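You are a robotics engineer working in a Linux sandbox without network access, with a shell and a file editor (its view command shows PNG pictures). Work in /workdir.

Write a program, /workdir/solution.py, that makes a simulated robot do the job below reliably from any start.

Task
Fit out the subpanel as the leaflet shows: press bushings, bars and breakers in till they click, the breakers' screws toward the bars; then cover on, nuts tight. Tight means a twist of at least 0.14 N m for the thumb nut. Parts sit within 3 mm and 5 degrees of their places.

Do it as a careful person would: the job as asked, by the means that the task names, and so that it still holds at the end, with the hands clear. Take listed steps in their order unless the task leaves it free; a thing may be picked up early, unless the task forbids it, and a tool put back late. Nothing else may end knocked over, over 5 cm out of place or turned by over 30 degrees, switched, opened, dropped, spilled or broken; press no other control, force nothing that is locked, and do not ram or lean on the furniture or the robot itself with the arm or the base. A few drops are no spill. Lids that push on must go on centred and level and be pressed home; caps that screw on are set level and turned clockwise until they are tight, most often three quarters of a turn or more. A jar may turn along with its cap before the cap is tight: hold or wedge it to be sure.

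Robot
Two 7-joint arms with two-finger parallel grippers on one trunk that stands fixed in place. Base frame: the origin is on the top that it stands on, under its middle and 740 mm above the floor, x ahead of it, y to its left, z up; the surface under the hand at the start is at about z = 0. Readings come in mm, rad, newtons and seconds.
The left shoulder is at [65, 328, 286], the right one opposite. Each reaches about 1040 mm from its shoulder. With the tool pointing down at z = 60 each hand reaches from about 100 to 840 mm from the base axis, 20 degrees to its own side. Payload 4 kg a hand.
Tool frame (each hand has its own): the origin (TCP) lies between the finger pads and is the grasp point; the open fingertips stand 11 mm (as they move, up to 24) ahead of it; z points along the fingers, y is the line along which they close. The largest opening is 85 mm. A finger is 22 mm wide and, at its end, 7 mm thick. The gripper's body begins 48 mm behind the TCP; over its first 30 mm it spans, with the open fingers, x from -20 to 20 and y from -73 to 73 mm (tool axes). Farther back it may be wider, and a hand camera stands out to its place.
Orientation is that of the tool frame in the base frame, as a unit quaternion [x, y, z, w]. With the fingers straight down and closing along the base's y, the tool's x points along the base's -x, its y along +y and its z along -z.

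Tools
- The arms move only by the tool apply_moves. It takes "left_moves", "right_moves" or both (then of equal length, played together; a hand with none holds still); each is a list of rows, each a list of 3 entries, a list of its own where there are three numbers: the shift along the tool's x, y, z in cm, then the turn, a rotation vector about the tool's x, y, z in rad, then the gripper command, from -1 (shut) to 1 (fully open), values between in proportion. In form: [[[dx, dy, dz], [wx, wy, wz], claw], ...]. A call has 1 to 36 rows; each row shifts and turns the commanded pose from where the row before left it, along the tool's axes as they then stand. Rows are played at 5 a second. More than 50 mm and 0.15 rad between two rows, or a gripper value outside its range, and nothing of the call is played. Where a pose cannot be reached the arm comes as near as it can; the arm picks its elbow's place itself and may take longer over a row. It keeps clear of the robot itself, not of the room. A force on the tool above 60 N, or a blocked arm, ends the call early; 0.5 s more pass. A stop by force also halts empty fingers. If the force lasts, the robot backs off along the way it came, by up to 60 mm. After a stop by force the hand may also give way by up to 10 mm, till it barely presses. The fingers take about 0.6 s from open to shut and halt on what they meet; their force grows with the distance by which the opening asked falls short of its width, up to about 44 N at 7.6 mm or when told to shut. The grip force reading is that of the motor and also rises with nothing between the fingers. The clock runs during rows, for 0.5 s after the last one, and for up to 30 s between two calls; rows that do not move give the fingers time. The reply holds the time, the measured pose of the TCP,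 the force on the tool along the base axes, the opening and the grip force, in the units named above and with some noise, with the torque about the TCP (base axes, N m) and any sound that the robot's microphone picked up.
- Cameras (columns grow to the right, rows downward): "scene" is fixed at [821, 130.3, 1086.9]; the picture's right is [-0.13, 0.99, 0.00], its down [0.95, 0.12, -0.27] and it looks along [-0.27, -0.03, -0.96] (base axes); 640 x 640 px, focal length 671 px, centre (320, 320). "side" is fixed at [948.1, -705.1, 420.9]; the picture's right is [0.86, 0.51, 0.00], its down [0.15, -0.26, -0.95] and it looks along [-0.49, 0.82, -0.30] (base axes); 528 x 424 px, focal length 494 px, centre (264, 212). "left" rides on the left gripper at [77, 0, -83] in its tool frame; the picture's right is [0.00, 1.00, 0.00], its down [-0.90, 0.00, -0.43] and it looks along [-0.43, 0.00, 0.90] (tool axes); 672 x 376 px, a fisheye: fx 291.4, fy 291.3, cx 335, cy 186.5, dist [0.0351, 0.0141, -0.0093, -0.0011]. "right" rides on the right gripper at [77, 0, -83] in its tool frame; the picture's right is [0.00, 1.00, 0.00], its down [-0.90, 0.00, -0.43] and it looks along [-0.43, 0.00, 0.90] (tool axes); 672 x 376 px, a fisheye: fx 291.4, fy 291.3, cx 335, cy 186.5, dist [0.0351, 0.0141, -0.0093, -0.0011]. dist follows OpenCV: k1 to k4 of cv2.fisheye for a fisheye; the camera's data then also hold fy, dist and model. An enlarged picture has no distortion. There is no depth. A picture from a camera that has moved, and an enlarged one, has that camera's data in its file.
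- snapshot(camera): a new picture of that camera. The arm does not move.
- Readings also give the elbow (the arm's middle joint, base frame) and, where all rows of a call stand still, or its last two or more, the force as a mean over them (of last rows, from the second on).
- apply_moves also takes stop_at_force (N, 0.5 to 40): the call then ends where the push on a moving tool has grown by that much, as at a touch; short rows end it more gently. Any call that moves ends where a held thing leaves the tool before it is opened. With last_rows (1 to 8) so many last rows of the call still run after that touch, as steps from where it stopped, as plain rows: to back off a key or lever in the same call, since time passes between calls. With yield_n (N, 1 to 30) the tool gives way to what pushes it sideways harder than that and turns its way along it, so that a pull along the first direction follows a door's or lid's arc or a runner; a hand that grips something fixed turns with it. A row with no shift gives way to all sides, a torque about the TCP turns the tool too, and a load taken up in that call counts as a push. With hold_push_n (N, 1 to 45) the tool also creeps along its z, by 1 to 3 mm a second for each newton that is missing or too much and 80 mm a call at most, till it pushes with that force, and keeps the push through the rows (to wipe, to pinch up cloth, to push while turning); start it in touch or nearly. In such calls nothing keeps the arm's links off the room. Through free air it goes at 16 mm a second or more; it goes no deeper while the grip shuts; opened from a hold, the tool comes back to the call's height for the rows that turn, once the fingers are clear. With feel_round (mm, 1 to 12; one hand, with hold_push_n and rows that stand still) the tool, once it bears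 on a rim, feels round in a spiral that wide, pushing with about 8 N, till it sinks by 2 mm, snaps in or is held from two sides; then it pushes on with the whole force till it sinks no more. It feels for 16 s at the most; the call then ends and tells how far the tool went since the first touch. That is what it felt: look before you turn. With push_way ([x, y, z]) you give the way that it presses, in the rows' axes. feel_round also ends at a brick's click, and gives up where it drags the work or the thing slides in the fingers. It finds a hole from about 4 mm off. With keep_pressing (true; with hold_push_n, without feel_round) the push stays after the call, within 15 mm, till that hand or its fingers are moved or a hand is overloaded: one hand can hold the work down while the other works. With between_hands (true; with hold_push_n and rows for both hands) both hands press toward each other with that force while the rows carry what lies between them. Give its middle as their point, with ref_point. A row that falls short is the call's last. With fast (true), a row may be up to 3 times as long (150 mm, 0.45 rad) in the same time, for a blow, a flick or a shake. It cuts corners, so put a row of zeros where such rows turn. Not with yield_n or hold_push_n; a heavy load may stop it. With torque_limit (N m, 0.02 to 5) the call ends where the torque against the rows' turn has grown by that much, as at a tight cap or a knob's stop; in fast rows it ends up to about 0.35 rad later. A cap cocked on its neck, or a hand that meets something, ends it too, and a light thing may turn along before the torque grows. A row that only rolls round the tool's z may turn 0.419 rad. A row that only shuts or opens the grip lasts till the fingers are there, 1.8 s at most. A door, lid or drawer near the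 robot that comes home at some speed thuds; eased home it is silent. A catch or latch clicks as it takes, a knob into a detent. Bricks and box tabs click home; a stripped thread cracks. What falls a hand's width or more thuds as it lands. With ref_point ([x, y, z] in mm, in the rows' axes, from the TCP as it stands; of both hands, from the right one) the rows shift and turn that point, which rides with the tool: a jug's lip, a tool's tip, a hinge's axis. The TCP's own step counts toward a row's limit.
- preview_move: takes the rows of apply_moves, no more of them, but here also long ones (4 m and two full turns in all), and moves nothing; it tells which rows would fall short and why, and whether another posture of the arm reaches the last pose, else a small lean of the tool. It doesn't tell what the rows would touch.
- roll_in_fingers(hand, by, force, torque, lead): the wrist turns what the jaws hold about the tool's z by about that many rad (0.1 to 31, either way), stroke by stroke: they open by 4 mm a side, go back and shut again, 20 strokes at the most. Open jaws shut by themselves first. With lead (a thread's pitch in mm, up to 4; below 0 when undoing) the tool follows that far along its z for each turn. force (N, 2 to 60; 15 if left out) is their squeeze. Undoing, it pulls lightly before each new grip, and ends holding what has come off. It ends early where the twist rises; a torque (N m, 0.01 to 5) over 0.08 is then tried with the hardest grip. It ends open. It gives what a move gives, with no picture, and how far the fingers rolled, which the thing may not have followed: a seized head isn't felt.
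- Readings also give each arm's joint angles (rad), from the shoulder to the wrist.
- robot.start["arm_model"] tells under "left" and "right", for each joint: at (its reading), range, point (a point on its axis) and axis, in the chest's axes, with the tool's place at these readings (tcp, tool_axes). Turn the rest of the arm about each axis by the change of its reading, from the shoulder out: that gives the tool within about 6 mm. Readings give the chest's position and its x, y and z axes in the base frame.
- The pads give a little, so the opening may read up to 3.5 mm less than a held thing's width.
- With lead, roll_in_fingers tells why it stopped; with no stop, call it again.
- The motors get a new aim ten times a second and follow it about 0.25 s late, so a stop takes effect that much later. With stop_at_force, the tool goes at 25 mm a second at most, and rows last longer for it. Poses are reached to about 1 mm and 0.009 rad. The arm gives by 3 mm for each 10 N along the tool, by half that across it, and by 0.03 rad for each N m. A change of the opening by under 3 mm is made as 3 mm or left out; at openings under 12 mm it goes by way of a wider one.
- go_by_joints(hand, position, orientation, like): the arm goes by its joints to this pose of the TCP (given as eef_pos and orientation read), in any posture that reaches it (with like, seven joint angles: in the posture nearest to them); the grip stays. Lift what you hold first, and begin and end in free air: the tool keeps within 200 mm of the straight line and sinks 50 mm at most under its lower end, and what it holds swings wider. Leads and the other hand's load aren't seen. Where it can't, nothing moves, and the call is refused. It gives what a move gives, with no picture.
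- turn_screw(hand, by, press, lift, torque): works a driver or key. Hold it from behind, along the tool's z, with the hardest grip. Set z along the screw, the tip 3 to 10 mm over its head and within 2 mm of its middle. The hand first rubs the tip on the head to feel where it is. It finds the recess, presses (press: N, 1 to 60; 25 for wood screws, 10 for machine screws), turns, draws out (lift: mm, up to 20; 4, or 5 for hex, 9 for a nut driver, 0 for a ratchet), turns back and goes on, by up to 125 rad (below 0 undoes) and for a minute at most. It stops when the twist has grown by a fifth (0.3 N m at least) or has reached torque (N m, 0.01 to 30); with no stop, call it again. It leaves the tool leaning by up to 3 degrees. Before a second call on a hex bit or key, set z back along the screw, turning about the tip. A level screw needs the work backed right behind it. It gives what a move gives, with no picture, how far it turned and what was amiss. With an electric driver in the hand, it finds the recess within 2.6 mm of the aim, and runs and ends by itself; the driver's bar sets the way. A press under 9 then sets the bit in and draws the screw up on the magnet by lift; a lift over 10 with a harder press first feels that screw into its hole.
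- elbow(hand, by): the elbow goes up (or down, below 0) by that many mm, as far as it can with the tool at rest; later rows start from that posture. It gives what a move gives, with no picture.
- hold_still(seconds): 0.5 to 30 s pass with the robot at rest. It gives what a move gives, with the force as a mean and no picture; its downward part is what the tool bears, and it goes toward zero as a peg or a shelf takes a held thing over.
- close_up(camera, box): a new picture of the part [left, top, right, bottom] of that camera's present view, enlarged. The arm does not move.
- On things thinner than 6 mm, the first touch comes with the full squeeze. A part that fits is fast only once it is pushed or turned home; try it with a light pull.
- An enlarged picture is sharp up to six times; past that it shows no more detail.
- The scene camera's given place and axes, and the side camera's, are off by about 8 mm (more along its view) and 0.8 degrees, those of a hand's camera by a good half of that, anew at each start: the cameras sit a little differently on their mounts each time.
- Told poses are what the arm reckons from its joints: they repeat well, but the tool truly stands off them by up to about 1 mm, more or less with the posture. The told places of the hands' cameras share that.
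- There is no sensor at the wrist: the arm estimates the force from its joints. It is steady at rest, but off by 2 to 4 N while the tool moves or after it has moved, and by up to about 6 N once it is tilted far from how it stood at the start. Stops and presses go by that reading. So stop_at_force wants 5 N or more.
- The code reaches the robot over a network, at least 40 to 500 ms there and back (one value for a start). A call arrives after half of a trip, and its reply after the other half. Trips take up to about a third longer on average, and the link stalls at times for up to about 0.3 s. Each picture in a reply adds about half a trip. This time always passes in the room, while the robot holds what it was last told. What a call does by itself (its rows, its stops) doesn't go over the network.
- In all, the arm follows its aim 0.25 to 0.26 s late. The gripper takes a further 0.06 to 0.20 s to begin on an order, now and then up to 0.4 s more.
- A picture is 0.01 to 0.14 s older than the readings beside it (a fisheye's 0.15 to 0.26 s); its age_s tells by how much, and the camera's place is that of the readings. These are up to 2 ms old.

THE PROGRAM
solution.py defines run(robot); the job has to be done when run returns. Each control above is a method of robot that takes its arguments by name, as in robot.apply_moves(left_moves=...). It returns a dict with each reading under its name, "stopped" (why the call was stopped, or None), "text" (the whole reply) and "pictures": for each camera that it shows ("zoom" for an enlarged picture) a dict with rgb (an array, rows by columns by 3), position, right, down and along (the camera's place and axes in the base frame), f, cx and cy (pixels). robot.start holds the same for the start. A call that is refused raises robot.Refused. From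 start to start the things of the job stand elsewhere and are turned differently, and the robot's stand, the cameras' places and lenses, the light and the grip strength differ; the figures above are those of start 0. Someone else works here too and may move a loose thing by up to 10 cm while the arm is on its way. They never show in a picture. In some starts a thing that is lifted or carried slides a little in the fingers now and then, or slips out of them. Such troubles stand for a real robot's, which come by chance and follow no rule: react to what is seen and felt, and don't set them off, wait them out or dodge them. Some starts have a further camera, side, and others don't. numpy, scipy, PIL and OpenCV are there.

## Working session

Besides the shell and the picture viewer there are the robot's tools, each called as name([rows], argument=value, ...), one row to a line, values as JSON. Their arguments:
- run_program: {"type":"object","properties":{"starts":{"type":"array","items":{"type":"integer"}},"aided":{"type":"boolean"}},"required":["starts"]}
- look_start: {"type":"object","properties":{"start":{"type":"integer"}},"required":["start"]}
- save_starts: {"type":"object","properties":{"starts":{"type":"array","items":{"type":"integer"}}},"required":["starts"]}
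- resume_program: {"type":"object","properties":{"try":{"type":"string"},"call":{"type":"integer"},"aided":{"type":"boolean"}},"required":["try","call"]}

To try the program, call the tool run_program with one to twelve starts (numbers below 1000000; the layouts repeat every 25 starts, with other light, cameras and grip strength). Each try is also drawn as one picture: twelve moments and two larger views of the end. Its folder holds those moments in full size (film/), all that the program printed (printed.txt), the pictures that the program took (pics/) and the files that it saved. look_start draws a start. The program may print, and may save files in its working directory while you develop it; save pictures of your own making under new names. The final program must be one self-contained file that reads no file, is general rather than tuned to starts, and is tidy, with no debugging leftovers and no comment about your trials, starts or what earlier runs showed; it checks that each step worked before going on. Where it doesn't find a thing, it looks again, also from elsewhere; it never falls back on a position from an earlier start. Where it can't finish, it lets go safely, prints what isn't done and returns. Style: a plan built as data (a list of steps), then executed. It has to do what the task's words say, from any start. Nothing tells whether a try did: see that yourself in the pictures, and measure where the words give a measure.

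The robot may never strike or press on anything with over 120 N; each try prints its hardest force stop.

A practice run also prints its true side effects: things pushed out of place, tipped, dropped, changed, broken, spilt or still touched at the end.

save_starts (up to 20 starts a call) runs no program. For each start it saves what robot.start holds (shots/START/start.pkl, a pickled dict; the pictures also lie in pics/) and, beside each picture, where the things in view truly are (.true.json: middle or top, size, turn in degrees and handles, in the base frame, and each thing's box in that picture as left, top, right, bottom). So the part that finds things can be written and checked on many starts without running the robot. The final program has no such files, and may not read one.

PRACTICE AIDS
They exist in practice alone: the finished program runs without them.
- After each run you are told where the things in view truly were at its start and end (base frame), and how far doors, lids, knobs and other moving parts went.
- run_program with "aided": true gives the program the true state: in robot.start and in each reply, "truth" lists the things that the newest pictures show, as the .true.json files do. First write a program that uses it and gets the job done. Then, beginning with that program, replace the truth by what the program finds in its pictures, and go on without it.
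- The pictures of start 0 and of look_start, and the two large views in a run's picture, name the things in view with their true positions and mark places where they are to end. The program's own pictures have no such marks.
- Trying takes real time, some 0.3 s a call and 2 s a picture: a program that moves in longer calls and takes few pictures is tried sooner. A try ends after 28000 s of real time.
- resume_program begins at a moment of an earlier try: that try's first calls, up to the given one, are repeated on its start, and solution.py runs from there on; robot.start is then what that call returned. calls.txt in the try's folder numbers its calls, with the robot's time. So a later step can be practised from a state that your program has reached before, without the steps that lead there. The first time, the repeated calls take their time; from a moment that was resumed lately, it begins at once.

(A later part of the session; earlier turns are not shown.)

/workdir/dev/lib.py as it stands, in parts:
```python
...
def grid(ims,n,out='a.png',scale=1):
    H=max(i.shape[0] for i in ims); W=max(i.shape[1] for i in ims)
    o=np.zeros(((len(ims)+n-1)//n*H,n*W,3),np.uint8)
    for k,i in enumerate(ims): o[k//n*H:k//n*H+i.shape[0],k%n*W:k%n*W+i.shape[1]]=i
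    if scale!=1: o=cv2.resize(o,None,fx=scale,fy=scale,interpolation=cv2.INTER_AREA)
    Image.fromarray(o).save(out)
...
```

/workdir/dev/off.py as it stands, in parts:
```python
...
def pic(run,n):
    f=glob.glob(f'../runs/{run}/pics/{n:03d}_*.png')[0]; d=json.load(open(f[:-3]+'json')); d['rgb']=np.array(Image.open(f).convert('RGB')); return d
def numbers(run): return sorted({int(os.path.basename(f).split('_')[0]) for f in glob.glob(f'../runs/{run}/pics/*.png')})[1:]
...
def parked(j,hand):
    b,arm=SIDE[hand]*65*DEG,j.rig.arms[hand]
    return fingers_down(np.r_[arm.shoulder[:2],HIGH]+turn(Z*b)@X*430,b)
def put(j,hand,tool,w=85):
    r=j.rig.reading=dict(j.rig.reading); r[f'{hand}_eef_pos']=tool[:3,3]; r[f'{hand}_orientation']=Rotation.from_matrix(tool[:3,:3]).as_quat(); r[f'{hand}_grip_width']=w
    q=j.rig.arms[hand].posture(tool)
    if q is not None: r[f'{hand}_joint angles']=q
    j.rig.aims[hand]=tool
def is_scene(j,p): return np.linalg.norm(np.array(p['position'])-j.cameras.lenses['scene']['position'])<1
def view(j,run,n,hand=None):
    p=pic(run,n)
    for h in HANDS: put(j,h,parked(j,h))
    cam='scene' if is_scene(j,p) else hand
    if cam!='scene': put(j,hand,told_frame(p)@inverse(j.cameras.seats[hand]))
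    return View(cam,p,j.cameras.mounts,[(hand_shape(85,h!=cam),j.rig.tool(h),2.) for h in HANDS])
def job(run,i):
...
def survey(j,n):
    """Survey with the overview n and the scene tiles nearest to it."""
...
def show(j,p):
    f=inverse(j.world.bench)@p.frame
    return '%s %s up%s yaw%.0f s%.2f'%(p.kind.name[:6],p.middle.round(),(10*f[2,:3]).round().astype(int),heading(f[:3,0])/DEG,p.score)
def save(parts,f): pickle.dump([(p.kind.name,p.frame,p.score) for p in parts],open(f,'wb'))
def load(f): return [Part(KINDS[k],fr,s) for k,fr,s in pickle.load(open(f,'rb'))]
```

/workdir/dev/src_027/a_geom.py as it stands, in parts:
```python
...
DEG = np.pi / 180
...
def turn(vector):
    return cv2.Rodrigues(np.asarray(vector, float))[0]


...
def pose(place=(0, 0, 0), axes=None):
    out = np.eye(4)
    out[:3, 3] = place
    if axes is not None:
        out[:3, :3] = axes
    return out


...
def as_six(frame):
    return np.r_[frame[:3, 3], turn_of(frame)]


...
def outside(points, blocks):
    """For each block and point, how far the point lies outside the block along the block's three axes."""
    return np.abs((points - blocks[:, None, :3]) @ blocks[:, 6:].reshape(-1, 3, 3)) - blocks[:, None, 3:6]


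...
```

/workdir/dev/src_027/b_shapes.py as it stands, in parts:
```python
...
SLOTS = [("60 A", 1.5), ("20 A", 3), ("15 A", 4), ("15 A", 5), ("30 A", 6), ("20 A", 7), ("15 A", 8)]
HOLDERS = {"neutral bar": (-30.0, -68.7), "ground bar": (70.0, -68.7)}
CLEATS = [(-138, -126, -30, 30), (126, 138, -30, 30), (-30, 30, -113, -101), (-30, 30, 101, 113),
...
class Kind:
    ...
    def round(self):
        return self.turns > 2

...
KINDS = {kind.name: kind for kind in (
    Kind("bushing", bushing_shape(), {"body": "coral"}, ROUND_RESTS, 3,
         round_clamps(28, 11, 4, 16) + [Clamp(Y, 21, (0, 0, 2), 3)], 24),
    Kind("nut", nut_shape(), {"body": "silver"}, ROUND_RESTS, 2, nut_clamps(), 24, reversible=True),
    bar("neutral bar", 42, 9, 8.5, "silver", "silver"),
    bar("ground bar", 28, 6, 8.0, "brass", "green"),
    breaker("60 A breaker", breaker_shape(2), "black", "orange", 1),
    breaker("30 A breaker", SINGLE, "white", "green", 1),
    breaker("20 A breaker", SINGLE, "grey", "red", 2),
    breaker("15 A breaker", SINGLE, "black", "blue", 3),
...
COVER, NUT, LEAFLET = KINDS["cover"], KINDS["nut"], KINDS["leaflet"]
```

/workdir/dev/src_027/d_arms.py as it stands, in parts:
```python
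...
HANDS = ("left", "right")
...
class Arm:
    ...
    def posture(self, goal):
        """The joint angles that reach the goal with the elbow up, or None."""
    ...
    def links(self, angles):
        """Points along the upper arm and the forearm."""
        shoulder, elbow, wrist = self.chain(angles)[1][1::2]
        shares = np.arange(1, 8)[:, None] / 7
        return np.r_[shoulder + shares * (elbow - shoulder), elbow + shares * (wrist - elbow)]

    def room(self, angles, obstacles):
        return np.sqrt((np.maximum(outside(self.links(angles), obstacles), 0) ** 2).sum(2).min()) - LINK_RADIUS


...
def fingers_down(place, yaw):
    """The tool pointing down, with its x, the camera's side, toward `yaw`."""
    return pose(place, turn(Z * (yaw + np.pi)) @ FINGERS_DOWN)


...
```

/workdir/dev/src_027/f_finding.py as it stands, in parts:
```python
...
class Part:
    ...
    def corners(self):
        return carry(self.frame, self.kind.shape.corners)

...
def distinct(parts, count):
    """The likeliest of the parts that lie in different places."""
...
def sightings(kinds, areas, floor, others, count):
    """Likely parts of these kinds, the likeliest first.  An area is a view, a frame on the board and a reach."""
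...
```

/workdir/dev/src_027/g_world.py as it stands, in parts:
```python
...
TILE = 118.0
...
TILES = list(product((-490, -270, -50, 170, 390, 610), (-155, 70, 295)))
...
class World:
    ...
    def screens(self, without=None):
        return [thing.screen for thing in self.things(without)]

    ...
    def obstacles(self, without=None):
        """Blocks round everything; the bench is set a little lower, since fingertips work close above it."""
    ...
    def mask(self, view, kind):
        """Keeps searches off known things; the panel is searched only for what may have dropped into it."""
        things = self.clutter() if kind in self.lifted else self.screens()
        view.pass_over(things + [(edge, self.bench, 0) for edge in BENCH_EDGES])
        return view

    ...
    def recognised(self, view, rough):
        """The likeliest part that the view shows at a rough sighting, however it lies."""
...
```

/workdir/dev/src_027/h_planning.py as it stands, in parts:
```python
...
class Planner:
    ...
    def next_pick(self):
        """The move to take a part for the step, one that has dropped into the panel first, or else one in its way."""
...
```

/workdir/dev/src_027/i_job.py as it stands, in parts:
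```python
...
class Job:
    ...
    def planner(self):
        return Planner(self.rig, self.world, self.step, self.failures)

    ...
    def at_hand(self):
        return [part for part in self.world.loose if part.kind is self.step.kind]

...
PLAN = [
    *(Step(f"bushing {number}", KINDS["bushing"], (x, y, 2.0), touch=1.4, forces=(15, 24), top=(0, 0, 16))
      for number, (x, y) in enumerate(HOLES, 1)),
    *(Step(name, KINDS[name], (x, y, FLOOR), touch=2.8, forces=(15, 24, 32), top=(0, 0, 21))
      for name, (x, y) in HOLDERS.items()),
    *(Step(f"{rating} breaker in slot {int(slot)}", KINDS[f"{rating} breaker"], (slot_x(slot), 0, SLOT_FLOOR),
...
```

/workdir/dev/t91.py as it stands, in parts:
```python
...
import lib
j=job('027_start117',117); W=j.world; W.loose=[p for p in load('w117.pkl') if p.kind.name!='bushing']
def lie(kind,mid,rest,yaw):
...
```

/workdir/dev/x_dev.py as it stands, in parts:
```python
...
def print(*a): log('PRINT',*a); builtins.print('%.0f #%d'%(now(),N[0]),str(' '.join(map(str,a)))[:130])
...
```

View /workdir/dev/a.png

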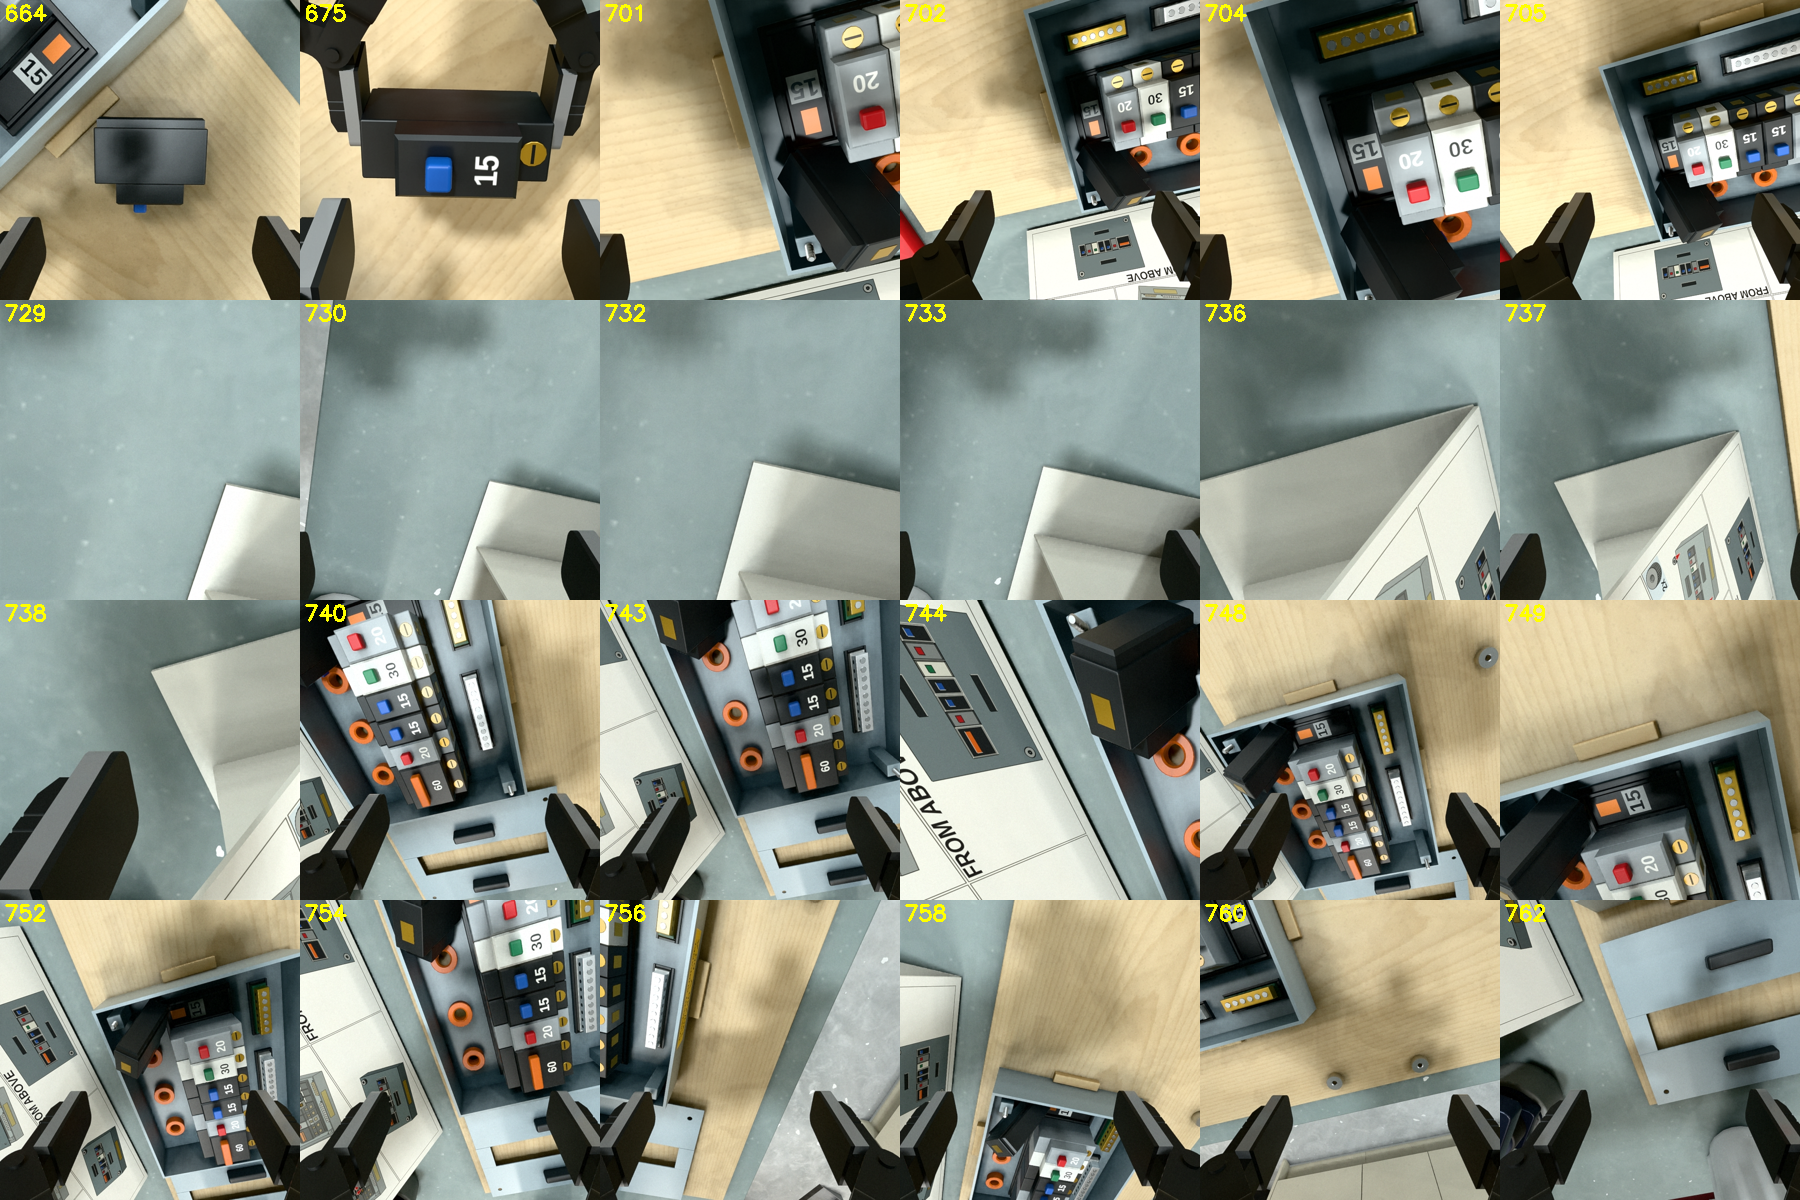

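```bash
cd /workdir/dev; cat > t92.py <<'E'
from off import *
run='027_start117'; j=job(run,117); W=j.world
def lie(kind,mid,rest,yaw):
    k=KINDS[kind]; return Part(k,pose(mid,W.bench[:3,:3]@turn(Z*yaw*DEG)@rest)@pose(-k.shape.middle),.7)
base=[p for p in load('w117.pkl')]+[lie('30 A breaker',(592,75,47),np.eye(3),0)]
for n in (151,191,222):
    W.loose=list(base); v=view(j,run,n); W.overview=v
    areas=[(W.mask(v,None),W.bench@pose((x,y,0)),TILE) for x,y in TILES]
    f=sightings([LEAFLET],areas,W.floor,W.screens(),7); print(n,[show(j,p) for p in distinct(f,4)])
def rec(n,rough,hand):
    v=view(j,run,n,hand); return W.recognised(v,rough)
W.loose=list(base)
for n,rough in ((57,lie('20 A breaker',(370,183,12),turn(Y*np.pi/2),-117)),(66,lie('20 A breaker',(679,281,20),turn(-Y*np.pi/2),0))):
    print(n,show(j,rec(n,rough,'left')))
bar=[p for p in base if p.kind.name=='neutral bar'][0]; W.loose=[p for p in base if p is not bar]
for n in (232,248,273): print(n,show(j,rec(n,bar,'left')))
N=[n for n in numbers(run) if 52<n<135]
H=[n for n in N if not is_scene(j,json.load(open(glob.glob(f'../runs/{run}/pics/{n:03d}_*.json')[0])))]
ims=[]
for n in H[:24]:
    im=np.array(Image.open(f'../runs/{run}/pics/{n:03d}_zoom.png').convert('RGB').resize((260,260))); cv2.putText(im,str(n),(4,20),0,.7,(255,255,0),2); ims.append(im)
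grid(ims,6,'a.png')
E
export OMP_NUM_THREADS=1; time python t92.py; sed -n '/^def leaflet_shape/,/^def /p' src/b_shapes.py; grep -h 'new leafle' ../runs/02[345]*/log.txt | awk '{print $NF}' | sort | tr '\n' ' '; grep -c 'new leafle' ../runs/02[345]*/log.txt | grep -v ':1$'
```

```text
151 ['leafle [156. 215. 134.] up[0 8 5] yaw-2 s0.52', 'leafle [283.  95. 133.] up[0 8 5] yaw3 s0.22', 'leafle [618.  22. 134.] up[0 8 5] yaw0 s0.21', 'leafle [455.  21. 133.] up[0 8 5] yaw-3 s0.09']
191 ['leafle [156. 215. 134.] up[0 8 5] yaw-2 s0.52', 'leafle [618.  22. 134.] up[0 8 5] yaw0 s0.21', 'leafle [283.  95. 133.] up[0 8 5] yaw3 s0.21', 'leafle [457.  20. 133.] up[0 8 5] yaw-3 s0.11']
222 ['leafle [156. 215. 134.] up[0 8 5] yaw-2 s0.52', 'leafle [283.  95. 133.] up[0 8 5] yaw3 s0.23', 'leafle [618.  22. 134.] up[0 8 5] yaw0 s0.21', 'leafle [456.  20. 133.] up[0 8 5] yaw-3 s0.09']
57 20 A b [372. 157.  34.] up[ -1  -1 -10] yaw-91 s0.31
66 20 A b [679. 282.  20.] up[ 9  0 -3] yaw7 s0.64
232 neutra [690. 109.  21.] up[ 0 10 -1] yaw-85 s0.81
248 neutra [716. 114.  21.] up[ 0 10 -1] yaw-85 s0.80
273 neutra [716. 120.  21.] up[ 0 10 -1] yaw-85 s0.66
def leaflet_shape():
    shape = Shape(8.0).block(-210, 210, 0, 316, -3, 0, edges=False).outline(rectangle(-210, 210, 0, 316, 0))
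    for side, label in ((1, "right"), (-1, "left")):
        shape.paint("body", (side * 200, 0, 0), (side * 206, 160, 0), Z)
        shape.paint(label, (side * 216, 0, 0), (side * 232, 160, 0), Z)
    return shape.paint("front", (-300, -12, 0), (300, -8, 0), Z).done()


def tray_shape():
s0.42 s0.42 s0.44 s0.44 s0.44 s0.48 s0.48 s0.48 s0.51 s0.51 s0.51 s0.51 s0.52 s0.53 s0.53 s0.54 s0.55 s0.56 s0.56 s0.56 s0.57 s0.57 s0.58 s0.59 s0.60 s0.61 s0.61 s0.62 s0.63 s0.64 s0.64 s0.65 s0.65 s0.66 s0.68 s0.71 
real	0m35.589s
user	0m35.426s
sys	0m0.120s
```

View /workdir/dev/a.png

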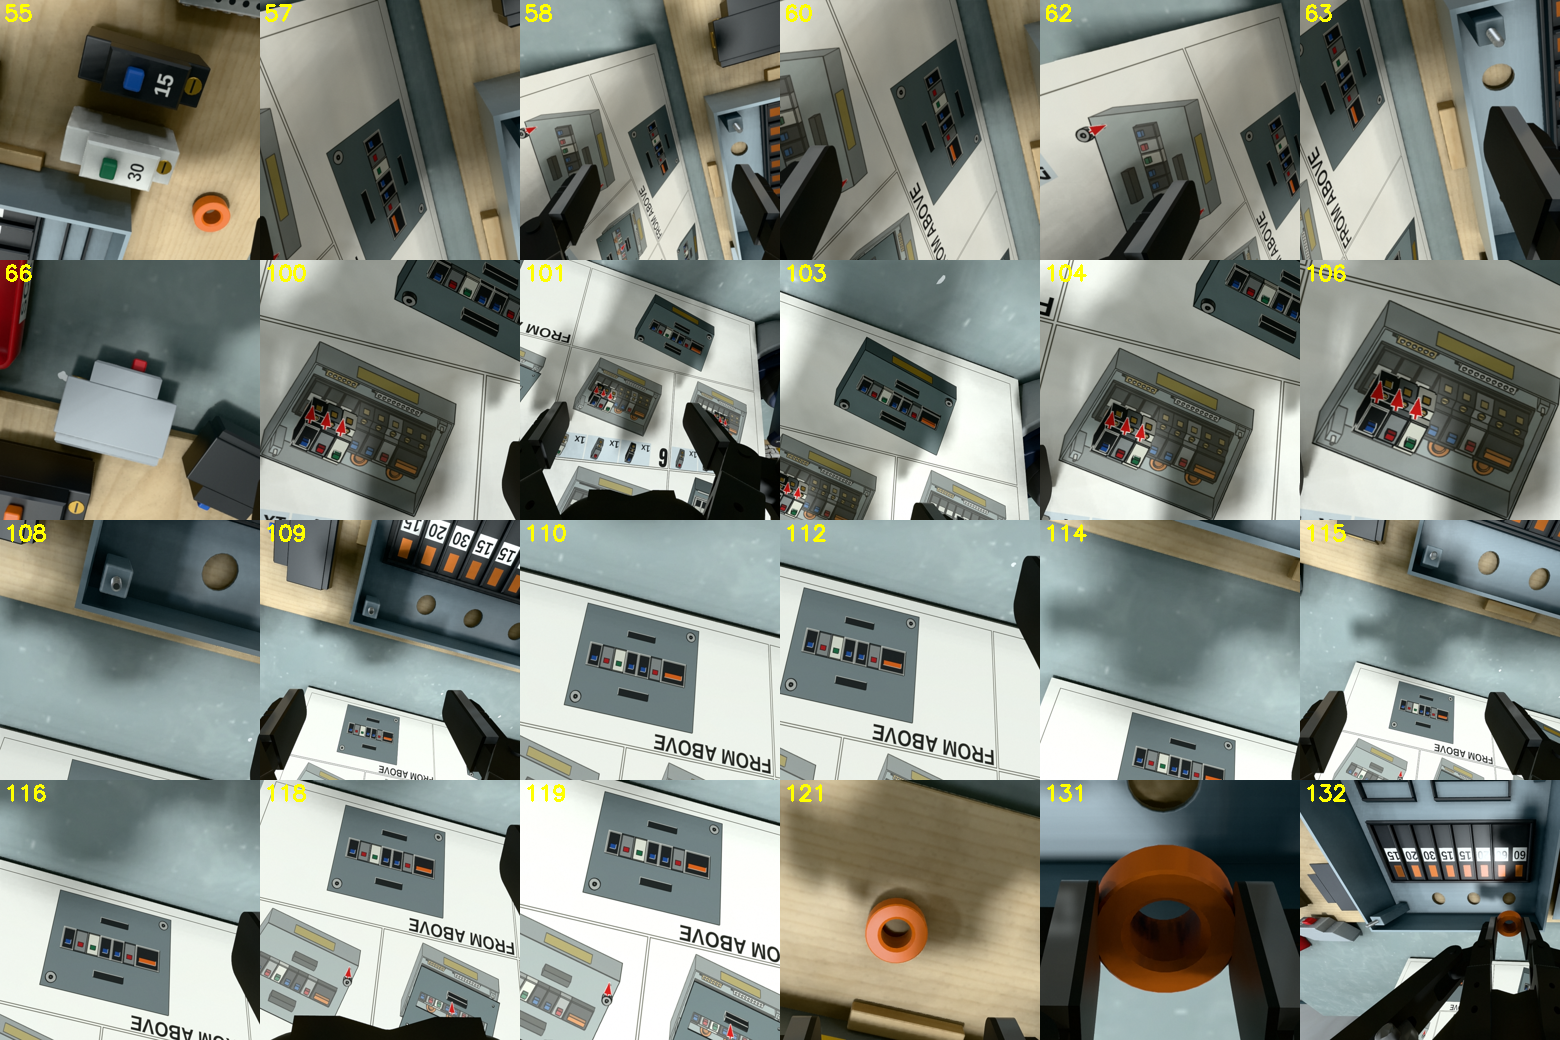

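```bash
cd /workdir/dev; cat > t93.py <<'E'
from off import *
run='027_start117'; j=job(run,117); W=j.world
def lie(kind,mid,rest,yaw):
    k=KINDS[kind]; return Part(k,pose(mid,W.bench[:3,:3]@turn(Z*yaw*DEG)@rest)@pose(-k.shape.middle),.7)
W.loose=load('w117.pkl')+[lie('30 A breaker',(592,75,47),np.eye(3),0)]
W.loose.append(W.recognised(view(j,run,66,'left'),lie('20 A breaker',(679,281,20),turn(-Y*np.pi/2),0)))
for n,k in ((151,1),(191,2),(222,3),(238,3)):
    W.seats=[(s.kind,s.seat) for s in PLAN[:k]]; W.lifted={KINDS['bushing']}
    W.loose=[p for p in W.loose if p.kind.name!='bushing' or k<3]
    old=list(W.loose); survey(j,n); print(n,'new',[show(j,p) for p in W.loose if p not in old],'gone',[show(j,p) for p in old if p not in W.loose]); W.leads=[]
j.step=PLAN[3]; t=time.time(); m=j.planner().next_pick(); print(m and (m.hand,show(j,m.part),m.cost),time.time()-t)
save(W.loose,'w117b.pkl')
bar=j.at_hand()[0]; W.loose.remove(bar)
for n in (232,248,273):
    p=W.recognised(view(j,run,n,'right'),bar); print(n,show(j,p),pic(run,n)['position']); W.loose.append(p)
    for h in HANDS: put(j,h,parked(j,h))
    m=j.planner().next_pick(); print(m and (m.hand,show(j,m.part),m.cost)); W.loose.remove(p)
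print({k:as_six(v)*[1,1,1,1e3,1e3,1e3] for k,v in j.cameras.mounts.items()})
E
export OMP_NUM_THREADS=1; time python t93.py
```

```text
151 new ['leafle [156. 215. 134.] up[0 8 5] yaw-2 s0.52'] gone ['bushin [540. -88.  22.] up[ 0  0 10] yaw-1 s0.72']
191 new [] gone ['bushin [ 442. -222.   22.] up[ 0  0 10] yaw-3 s0.71']
222 new [] gone []
238 new [] gone []
None 0.6000752449035645
232 neutra [704. 116.  21.] up[ 0 10 -1] yaw-85 s0.85 [618.4, -34.5, 189.1]
None
248 neutra [704. 116.  21.] up[ 0 10 -1] yaw-85 s0.84 [725.5, 125.7, 260.5]
None
273 neutra [704. 116.  21.] up[ 0 10 -1] yaw-85 s0.70 [718.6, 134.6, 260.5]
None
{'scene': array([ -1. ,   5. ,   4.6,  -2.2,  12.1, -15.2]), 'left': array([ 1.5, -2.8,  1.3, -8.8,  4.1, -2.1]), 'right': array([-3.4,  7.2,  4.2, -7.6, -7.6, -1.8])}
real	0m52.590s
user	0m52.314s
sys	0m0.228s
```

```bash
cd /workdir/dev; cat > t94.py <<'E'
from off import *
j=job('027_start117',117); W=j.world; W.loose=load('w117b.pkl'); W.seats=[(s.kind,s.seat) for s in PLAN[:3]]; j.step=PLAN[3]
L=[p for p in W.loose if p.kind is LEAFLET][0]; print(L.corners.round()); arm=j.rig.arms['left']; print('shoulder',arm.shoulder)
for place in ((704,116,40),(415,10,60),(600,258,80),(500,300,60),(313,6,40),(470,190,130)):
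    q=arm.posture(fingers_down(np.array(place,float),0)); pts=arm.links(q)
    d=np.sqrt((np.maximum(outside(pts,L.blocks),0)**2).sum(2)).ravel(); print(place,q,'to leaflet',d.round(),'room',round(arm.room(q,W.obstacles())))
print(pts.round())
W.loose.remove(L); m=j.planner().next_pick(); print(m and (m.hand,show(j,m.part),m.cost))
E
export OMP_NUM_THREADS=1; python t94.py; python - <<'E'
from PIL import Image
a=Image.open('/workdir/runs/027_start117/pics/222_scene.png').convert('RGB'); b=Image.open('/workdir/runs/027_start117/film/06_444s.png').convert('RGB') if __import__('os').path.exists('/workdir/runs/027_start117/film/06_444s.png') else a
c=Image.open('/workdir/shots/117/pics/000_side.png').convert('RGB')
o=Image.new('RGB',(a.width+b.width+c.width,max(a.height,b.height))); o.paste(a,(0,0)); o.paste(b,(a.width,0)); o.paste(c,(a.width+b.width,0)); o.save('/workdir/dev/a.png')
E
```

```text
[[ 59.  10.   1.]
 [368. 295.   0.]
 [252. 422. 265.]
 [-57. 137. 266.]
 [ 61.   8.   3.]
 [370. 293.   2.]
 [253. 420. 267.]
 [-55. 136. 268.]]
shoulder [ 59.8 330.  285.8]
(704, 116, 40) [ 0.3  1.1  0.   0.8 -0.   1.2 -0.3] to leaflet [ 48.  74. 120. 171. 223. 276. 329. 352. 376. 400. 425. 451. 478. 504.] room -13
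(415, 10, 60) [ 0.7  0.7  0.   1.7 -0.   0.7 -0.7] to leaflet [ 70. 111. 164. 221. 279. 338. 397. 385. 379. 378. 382. 388. 394. 400.] room 9
(600, 258, 80) [ 0.1  0.8  0.   1.5 -0.   0.9 -0.1] to leaflet [ 71. 104. 149. 199. 250. 302. 355. 345. 341. 342. 349. 362. 376. 392.] room 11
(500, 300, 60) [ 0.1  0.6  0.   1.9 -0.   0.6 -0.1] to leaflet [ 79. 116. 163. 214. 266. 319. 373. 346. 322. 303. 290. 284. 284. 287.] room 19
(313, 6, 40) [ 0.9  0.6  0.   2.  -0.   0.5 -0.9] to leaflet [ 72. 115. 168. 225. 283. 342. 401. 379. 362. 349. 342. 339. 337. 334.] room 11
(470, 190, 130) [ 0.3  0.5  0.   1.8 -0.   0.8 -0.3] to leaflet [ 83. 125. 177. 232. 288. 345. 403. 383. 367. 356. 349. 348. 351. 359.] room 23
[[ 89. 326. 338.]
 [117. 317. 391.]
 [144. 307. 444.]
 [172. 298. 496.]
 [199. 289. 549.]
 [227. 279. 601.]
 [255. 270. 654.]
 [285. 259. 623.]
 [316. 247. 593.]
 [347. 236. 562.]
 [378. 224. 531.]
 [408. 213. 501.]
 [439. 202. 470.]
 [470. 190. 439.]]
('left', 'neutra [704. 116.  21.] up[ 0 10 -1] yaw-85 s0.64', np.float64(12.232309554662132))
```

View /workdir/dev/a.png

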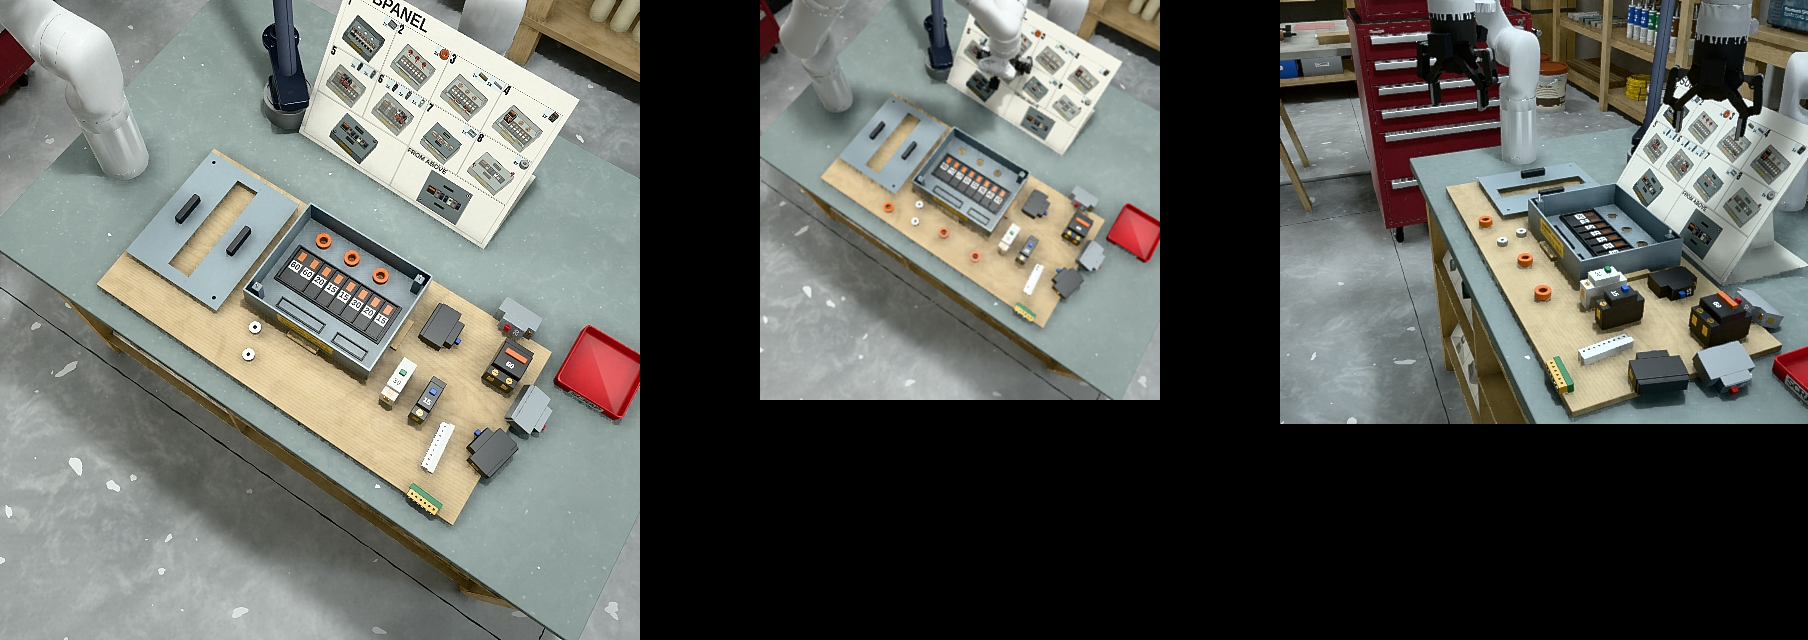

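```bash
cd /workdir/dev; sed -n '/^def sample/,$p' src/c_vision.py; sed -n '/^def breaker_shape/,/^def /p' src/b_shapes.py; sed -n '/^class Shape/,/^def /p' src/a_geom.py src/b_shapes.py
```

```text
def sample(image, pixels):
    grid = pixels.reshape(len(pixels), -1, 2).astype(np.float32)
    values = cv2.remap(image, grid, None, cv2.INTER_LINEAR, borderMode=cv2.BORDER_REPLICATE)
    return values.reshape(pixels.shape[:-1] + image.shape[2:])


def differences(earlier, later):
    """By how much two pictures of a fixed camera differ beyond noise, a slight shift and soft shadows."""
    tones = later.tones - cv2.GaussianBlur(later.tones - earlier.tones, (0, 0), 5)
    excess = np.maximum(tones - cv2.dilate(earlier.tones, None), cv2.erode(earlier.tones, None) - tones).max(2)
    return cv2.dilate(np.maximum(excess - 0.04, 0), np.ones((5, 5)))


def visible_edges(view, shape, frame, others=()):
    """Indices of the edge samples that the view can show."""
    index = shape.edges_seen_from(carry(inverse(frame), view.frame[:3, 3]))
    return index[view.shows(carry(frame, shape.points[index]), others)]


def match_edges(view, shape, frame, index, reach):
    """Looks across each sample for the picture's edge, `reach` mm at most to either side.

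    Gives the points, the direction in which each is measured, its offset in mm and its strength.
    """
    points = carry(frame, shape.points[index])
    pixels, depth = view.project(points)
    along = unit(view.project(points + 0.1 * shape.tangents[index] @ frame[:3, :3].T)[0] - pixels)
    across = along[:, ::-1] * [-1, 1]
    scale = view.focal / np.median(depth)
    span = max(reach * scale, 1.5)
    steps = np.arange(-int(span) - 3, int(span) + 4)
    width = max(1.0, 0.7 * scale) * np.array([-1, 0, 1])
    grid = (pixels[:, None, None] + steps[:, None, None] * across[:, None, None]
            + width[:, None] * along[:, None, None])
    profile = sample(view.tones, grid).mean(2)
    slope = np.linalg.norm(profile[:, 2:] - profile[:, :-2], axis=2)
    before, middle, after = slope[:, :-2], slope[:, 1:-1], slope[:, 2:]
    offsets = steps[2:-2] + np.clip((after - before) / (4 * middle - 2 * after - 2 * before + 1e-6), -0.5, 0.5)
    strength = np.where((middle >= before) & (middle > after), middle ** 2 / (middle ** 2 + 0.08 ** 2), 0)
    best = np.arange(len(index)), (strength * np.exp(-2 * (offsets / span) ** 2)).argmax(1)
    local = np.c_[across, -(across * (pixels - view.centre)).sum(1) / view.focal]
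    return points, local @ view.frame[:3, :3].T, offsets[best] * depth / view.focal, strength[best]


def weights(offsets, strength, reach):
    return strength / (1 + (offsets / (0.4 * reach)) ** 2) ** 2


def nudged(frame, pivot, step):
    return pose(pivot + step[:3]) @ spin(step[3:]) @ pose(-pivot) @ frame


def fit(shape, frame, view, reaches, spread, others=(), expected=None, axes=np.eye(3)):
    """Moves the shape onto the picture's edges.

    `spread` tells how far it may stray from the expected frame, in three shifts and three turns along `axes`.
    """
    expected = frame if expected is None else expected
    basis = np.kron(np.eye(2), axes)
    prior = basis @ np.diag(1 / np.square(spread)) @ basis.T
    for count, reach in enumerate(reaches):
        if count % 3 == 0:
            index = visible_edges(view, shape, frame, others)
        pivot = carry(frame, shape.middle)
        normal = prior.copy()
        swing = cv2.Rodrigues(expected[:3, :3] @ frame[:3, :3].T)[0].ravel()
        pull = prior @ np.r_[carry(expected, shape.middle) - pivot, swing]
        if len(index) > 3:
            points, ways, offsets, strength = match_edges(view, shape, frame, index, reach)
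            rates = np.c_[ways, np.cross(points - pivot, ways)]
            weighted = rates * weights(offsets, strength, reach)[:, None] / (0.4 + 0.3 * reach) ** 2
            normal += weighted.T @ rates
            pull += weighted.T @ offsets
        frame = nudged(frame, pivot, np.linalg.solve(normal, pull))
    return frame


def agreement(shape, frame, view, others=(), reach=1.5):
    """The share of the visible edge samples that lie on edges of the picture, and their number.

    Samples on the silhouette count double.
    """
    index = visible_edges(view, shape, frame, others)
    if len(index) <= 3:
        return 0.0, 0
    _, _, offsets, strength = match_edges(view, shape, frame, index, reach)
    sight = carry(inverse(frame), view.frame[:3, 3]) - shape.points[index]
    weight = 1 + ((shape.left[index] * sight).sum(1) * (shape.right[index] * sight).sum(1) < 0)
    return weight @ (strength * np.exp(-(1.5 * offsets / reach) ** 2)) / (weight.sum() + 4), len(index)


def edge_maps(view, plane, half, cell):
    """How much each cell of a square in the plane looks like an edge, for twelve directions."""
    steps = np.arange(-half, half + 1) * cell
    grid = np.stack([*np.meshgrid(steps, steps), np.zeros((len(steps), len(steps)))], -1)
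    pixels, depth = view.project(carry(plane, grid))
    blurred = cv2.GaussianBlur(view.tones, (0, 0), max(0.3, 0.4 * cell * view.focal / depth[half, half]))
    flat = sample(blurred, pixels)
    dx, dy = cv2.Sobel(flat, -1, 1, 0, scale=0.25), cv2.Sobel(flat, -1, 0, 1, scale=0.25)
    xx, yy, xy = (dx * dx).sum(2), (dy * dy).sum(2), (dx * dy).sum(2)
    total = xx + yy + 1e-9
    inside = ((pixels > 1) & (pixels < view.size - 2)).all(2)
    strength = total / (total + 0.12 ** 2) * inside * sample(view.unexplained, pixels)
    maps = [strength * ((xx * s * s + yy * c * c - 2 * xy * s * c) / total) ** 5
            for s, c in zip(np.sin(np.arange(12) * np.pi / 12), np.cos(np.arange(12) * np.pi / 12))]
    return [(50 * (each + cv2.dilate(each, np.ones((3, 3))))).astype(np.uint16) for each in maps]


def search(view, shape, guesses, plane, reach, cell, count):
    """Slides each guessed frame over the plane, `reach` mm each way; gives the frames that match best."""
    eye, half, margin = carry(inverse(plane), view.frame[:3, 3]), int(reach / cell), int(1.5 * shape.radius / cell) + 3
    maps, side, peaks = edge_maps(view, plane, half + margin, cell), 2 * half + 1, []
    window = np.ones((2 * min(6, int(0.2 * shape.radius / cell) + 1) + 1,) * 2)

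    def flattened(points):
        return (eye + (points - eye) * (eye[2] / (eye[2] - points[:, 2:])))[:, :2] / cell

    for guess in guesses:
        index, local = shape.edges_seen_from(carry(inverse(guess), view.frame[:3, 3])), inverse(plane) @ guess
        index = index[::len(index) // 130 + 1]
        spots = flattened(carry(local, shape.points[index]))
        ways = flattened(carry(local, shape.points[index] + shape.tangents[index])) - spots
        bins = np.round(np.arctan2(ways[:, 1], ways[:, 0]) * 12 / np.pi).astype(int) % 12
        score = np.zeros((side, side), np.uint16)
        for (x, y), way in zip(np.clip(np.round(spots).astype(int) + margin, 0, 2 * margin).tolist(), bins):
            score += maps[way][y:y + side, x:x + side]
        rows, columns = np.nonzero((score == cv2.dilate(score, window)) & (score > 5 * len(index)))
        for k in np.argsort(score[rows, columns])[:-count - 1:-1]:
            shift = plane[:3, :2] @ [columns[k] - half, rows[k] - half] * cell
            peaks.append((score[rows[k], columns[k]] / 100 / (len(index) + 8), shift, guess))
    best = []
    for score, shift, guess in sorted(peaks, key=lambda peak: -peak[0])[:40 * count]:
        rivals = [other for _, moved, other in best if np.linalg.norm(moved - shift) < 0.4 * shape.radius]
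        if len(best) < count and len(rivals) < 4 and all(gap(guess, other)[1] > 0.4 for other in rivals):
            best.append((score, shift, guess))
    return [(score, shifted(guess, shift)) for score, shift, guess in best]


@lru_cache(8)
def aspects(shape, is_round, distance):
    """How the shape's edges look from every side: the turn that shows that side, and the samples as complex numbers."""
    count = 16 if is_round else 340
    heights = np.cos((np.arange(count) + 0.5) * np.pi / count) if is_round else (np.arange(count) + 0.5) * 2 / count - 1
    found = []
    for number, height in enumerate(heights):
        way = turn(Z * 2.4 * number) @ [np.sqrt(1 - height ** 2), 0, height]
        axes, index = turn(swing_between(way, Z)), shape.edges_seen_from(shape.middle + distance * way)
        index = index[::len(index) // 80 + 1]
        ends = [(shape.points[index] + step * shape.tangents[index] - shape.middle) @ axes.T for step in (0, 1)]
        spots, ahead = (each[:, :2] @ [1, 1j] / (1 - each[:, 2] / distance) for each in ends)
        found.append((axes, spots, ahead - spots))
    return found


def search_all_ways(view, shape, is_round, centre):
    """Tries every orientation within WINDOW of the centre; gives scores and frames."""
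    eye, cell, margin = view.frame[:3, 3], shape.radius / 16, 21
    half, rolls = int(WINDOW / cell) + 2, np.exp(2j * np.pi * np.arange(32) / 32)[:, None]
    plane = pose(centre, turn(swing_between(Z, unit(eye - centre))))
    maps, side, peaks = np.array(edge_maps(view, plane, half + margin, cell), np.uint8), 2 * half + 1, []
    if maps.max(0)[margin // 2:-margin // 2, margin // 2:-margin // 2].sum() < 4000:
        return []
    patches = np.lib.stride_tricks.sliding_window_view(maps, (side, side), (1, 2))
    for axes, spots, ways in aspects(shape, is_round, round(np.linalg.norm(eye - centre) / 50) * 50):
        x, y = (np.clip(np.round(each / cell).astype(int) + margin, 0, 2 * margin)
                for each in ((spots * rolls).real, (spots * rolls).imag))
        scores = patches[np.round(np.angle(ways * rolls) * 12 / np.pi).astype(int) % 12, y, x].sum(1, dtype=np.uint16)
        best = scores.reshape(len(rolls), -1).max(1)
        for roll in np.argsort(best)[-8 if is_round else -2:]:
            row, column = np.unravel_index(scores[roll].argmax(), (side, side))
            place = carry(plane, np.array([column - half, row - half, 0]) * cell)
            rolled = plane[:3, :3] @ turn(Z * np.angle(rolls[roll, 0]))
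            facing = turn(swing_between(plane[:3, 2], unit(eye - place))) @ rolled
            peaks.append((best[roll] / 100 / (len(spots) + 8), pose(place, facing @ axes) @ pose(-shape.middle)))
    return sorted(peaks, key=lambda peak: -peak[0])[:60]


def turned_about(shape, rest, place, step, span=2 * np.pi):
    """Frames that have the shape's middle over the place and its foot on it, turned step by step."""
    height = -((shape.corners - shape.middle) @ rest[2]).min()
    return [pose(place + Z * height, turn(Z * yaw) @ rest) @ pose(-shape.middle)
            for yaw in np.arange(0, span - 1e-6, step)]


def nearer_and_farther(view, shape, frame, offsets):
    sight = unit(carry(frame, shape.middle) - view.frame[:3, 3])
    return [shifted(frame, sight * offset) for offset in offsets]


def best_fit(shape, starts, view, reaches, spread, others=(), within=1.5, **options):
    """The best agreement and its frame, of the fits from several starts."""
    frames = [fit(shape, start, view, reaches, spread, others, **options) for start in starts]
    scores = [agreement(shape, frame, view, others, within)[0] for frame in frames]
    return max(scores), frames[np.argmax(scores)]


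def sight_panel(view, rough):
    """The panel's frame as an uncalibrated picture shows it."""
    guesses = [frame for yaw in (-3, -1.5, 0, 1.5, 3)
               for frame in nearer_and_farther(view, PANEL.shape, rough @ spin(Z * yaw * DEG), range(-16, 17, 4))]
    frame = search(view, PANEL.shape, guesses, shifted(rough, Z * 20), 45, 1.5, 1)[0][1]
    for offsets in ((-6, -3, 0, 3, 6), (-3, 0, 3)):
        score, frame = best_fit(PANEL.shape, nearer_and_farther(view, PANEL.shape, frame, offsets), view,
                                (6, 5, 4, 3, 3, 2, 2, 1.5, 1), (30, 30, 30, 0.02, 0.02, 0.1))
    return score, frame


def sight_pads(view, tool):
    """The tool's frame as an uncalibrated picture shows its open fingers."""
    view.screens = []
    guesses = nearer_and_farther(view, PADS, tool, np.arange(-12, 13, 2))
    plane = pose(carry(tool, PADS.middle), view.frame[:3, :3] @ FINGERS_DOWN)
    starts = [frame for _, frame in search(view, PADS, guesses, plane, 14, 0.7, 2)]
    return best_fit(PADS, starts, view, (2, 2, 1.5, 1, 1, 0.7, 0.7), (8, 8, 8, 0.01, 0.01, 0.01))


def patch_tones(view, shape, frame, others=()):
    """Label, redness, blueness and brightness of each marked point that the view shows."""
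    points, normals = carry(frame, shape.patches[:, :3]), shape.patches[:, 3:] @ frame[:3, :3].T
    eye = view.frame[:3, 3]
    seen = ((unit(eye - points) * normals).sum(1) > 0.25) & view.shows(points, [(shape, frame, 0.0), *others])
    if not seen.any():
        return shape.labels[seen], np.zeros((0, 3))
    red, green, blue = np.log(np.exp(sample(view.tones, view.project(points[seen])[0])) - 30).T
    return shape.labels[seen], np.c_[red - green, blue - green, (red + green + blue) / 3 - view.brightness]
def breaker_shape(poles):
    shape = Shape()
    half, toggle = add_nose(shape, poles)
    shape.block(0.7 - half, half - 0.7, -35, 35, 0, 6.5, below=1.6).block(-half, half, -35.7, 35.7, 6.5, 43.6)
    for x in (np.arange(poles) - (poles - 1) / 2) * PITCH:
        shape.outline(circle(x, -29, 5.2, 44.6, 12))
        shape.outline(rectangle(x - 5.1, x + 5.1, 20, 34.7, -36.2)[:, [0, 2, 1]], -Y)
        shape.paint("metal", (x - 5, -36.2, 20), (x + 5, -36.2, 34), -Y)
        shape.paint("metal", (x - 4.5, -33.5, 44.6), (x + 4.5, -24.5, 44.6), Z)
    shape.paint_box("mark", (-toggle, 2.4, 58), (toggle, 10.8, 65.3))
    for side in (1, -1):
        shape.paint("body", (side * half, -36, 0), (side * half, 36, 44), side * X)
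        shape.paint("body", (-half, side * 12, 58), (half, side * 22, 58), Z)
    return shape.paint("body", (-half, 36, 7), (half, 36, 44), Y).done()


def bar_shape(half, screws, pitch):
class Shape:
    """Convex solids with sample points on their edges and on their coloured faces."""

    def __init__(self, spacing=2.5):
        self.spacing = spacing
        self.solids, self.boxes, self.corners = [], [], []
        self._edges, self._patches = [], []

    def edge(self, a, b, left, right, smooth=False):
        count = max(1, int(np.linalg.norm(b - a) / self.spacing + 0.37))
        for share in (np.arange(count) + 0.5) / count:
            self._edges.append(np.r_[a + share * (b - a), unit(b - a), left, right, smooth])

    def outline(self, ring, normal=Z):
        for a, b in zip(ring, np.roll(ring, -1, 0)):
            self.edge(a, b, normal, normal)
        return self

    def paint(self, label, low, high, normal):
        """Marks a face by four points within it."""
        low, high = np.array(low, float), np.array(high, float)
        for shares in ((0.25, 0.25, 0.25), (0.25, 0.75, 0.75), (0.75, 0.25, 0.75), (0.75, 0.75, 0.25)):
            self._patches.append((label, np.r_[low + shares * (high - low), normal]))
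        return self

    def paint_box(self, label, low, high):
        for axis, (side, corner) in product(range(3), ((-1, low), (1, high))):
            flat = np.arange(3) == axis
            self.paint(label, np.where(flat, corner, low), np.where(flat, corner, high), side * flat)
        return self

    def loft(self, rings, edges=True, foot=True):
        """A convex solid through level rings, listed from the bottom up."""
        rings = np.array(rings)
        ahead = np.roll(rings, -1, 1)
        sides = unit(np.cross((ahead - rings)[:-1], rings[1:] - rings[:-1]))
        count = rings.shape[1]
        normals = np.r_[sides.reshape(-1, 3), [-Z, Z]]
        points = np.r_[rings[:-1].reshape(-1, 3), rings[[0, -1], 0]]
        self.solids.append(np.c_[normals, (normals * points).sum(1)])
        self.corners.append(rings.reshape(-1, 3))
        self.boxes.append((rings.min((0, 1)), rings.max((0, 1))))
        if edges:
            faces = np.r_[np.tile(-Z, (1, count, 1)), sides, np.tile(Z, (1, count, 1))]
            for level, k in product(range(len(rings)), range(count)):
                if level or foot:
                    self.edge(rings[level, k], ahead[level, k], faces[level, k], faces[level + 1, k])
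                if level and rings[level, k, 2] - rings[level - 1, k, 2] > self.spacing:
                    self.edge(rings[level - 1, k], rings[level, k], sides[level - 1, k - 1],
                              sides[level - 1, k], count > 4)
        return self

    def block(self, x0, x1, y0, y1, z0, z1, below=0.0, above=0.0, **options):
        levels = [(z0, below)] + [(z0 + below, 0)] * bool(below) + [(z1 - above, 0)] * bool(above)
        return self.loft([rectangle(x0, x1, y0, y1, *level) for level in levels + [(z1, above)]], **options)

    def drum(self, x, y, radius, z0, z1, above=0.0, **options):
        levels = [(radius, z0)] + [(radius, z1 - above)] * bool(above) + [(radius - above, z1)]
        return self.loft([circle(x, y, *level) for level in levels], **options)

    def sink_top(self, by):
        """Lets edges show that lie this far below the top of the last solid."""
        self.solids[-1][-1, 3] -= by
        return self

    def stress_beyond(self, x):
        """Lets the edges that lie beyond this x, either way, count threefold."""
        self._edges += 2 * [row for row in self._edges if abs(row[0]) > x]
        return self

    def done(self):
        table = np.array(self._edges).reshape(-1, 13)
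        self.points, self.tangents, self.left, self.right = (table[:, k:k + 3] for k in (0, 3, 6, 9))
        self.smooth = table[:, 12] > 0
        self.labels = np.array([label for label, _ in self._patches])
        self.patches = np.array([row for _, row in self._patches]).reshape(-1, 6)
        self.corners = np.concatenate(self.corners)
        self.centres, self.halves = np.mean(self.boxes, 1), np.ptp(self.boxes, axis=1) / 2
        self.low, self.high = self.corners.min(0), self.corners.max(0)
        self.middle, self.radius = (self.low + self.high) / 2, np.linalg.norm(self.high - self.low) / 2
        self.grain = 1.0 if self.radius < 80 else max(1.6, self.radius / 100)
        return self

    def hides(self, frame, eye, points, margin=0.0):
        """Which of the points cannot be seen from the eye because this shape stands in the way."""
        back = inverse(frame)
        start, rays = carry(back, points), carry(back, eye) - carry(back, points)
        lengths = np.linalg.norm(rays, axis=1)
        rays /= lengths[:, None]
        hidden = np.zeros(len(start), bool)
        near = np.flatnonzero(np.linalg.norm(np.cross(self.middle - start, rays), axis=1) < self.radius + margin)
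        for planes in self.solids if len(near) else ():
            room = planes[:, 3] + margin - 0.15 - start[near] @ planes[:, :3].T
            rate = rays[near] @ planes[:, :3].T + 1e-12
            enter = np.where(rate < 0, room / rate, 0).max(1)
            leave = np.where(rate > 0, room / rate, np.inf).min(1)
            hidden[near] |= (np.maximum(enter, 0) < leave) & (enter < lengths[near])
        return hidden

    def edges_seen_from(self, eye):
        sight = unit(eye - self.points)
        left, right = (self.left * sight).sum(1), (self.right * sight).sum(1)
        facing = np.where(self.smooth, left * right < 0, np.maximum(left, right) > 0.03)
        index = np.flatnonzero(facing & (np.abs((self.tangents * sight).sum(1)) < 0.95))
        return index[~self.hides(np.eye(4), eye, self.points[index])]

    def blocks(self, frame):
        """The boxes round the solids, as rows of centre, half sizes and axes."""
        rows = np.empty((len(self.boxes), 15))
        rows[:, :3], rows[:, 3:6], rows[:, 6:] = carry(frame, self.centres), self.halves, frame[:3, :3].ravel()
        return rows


def outside(points, blocks):
```

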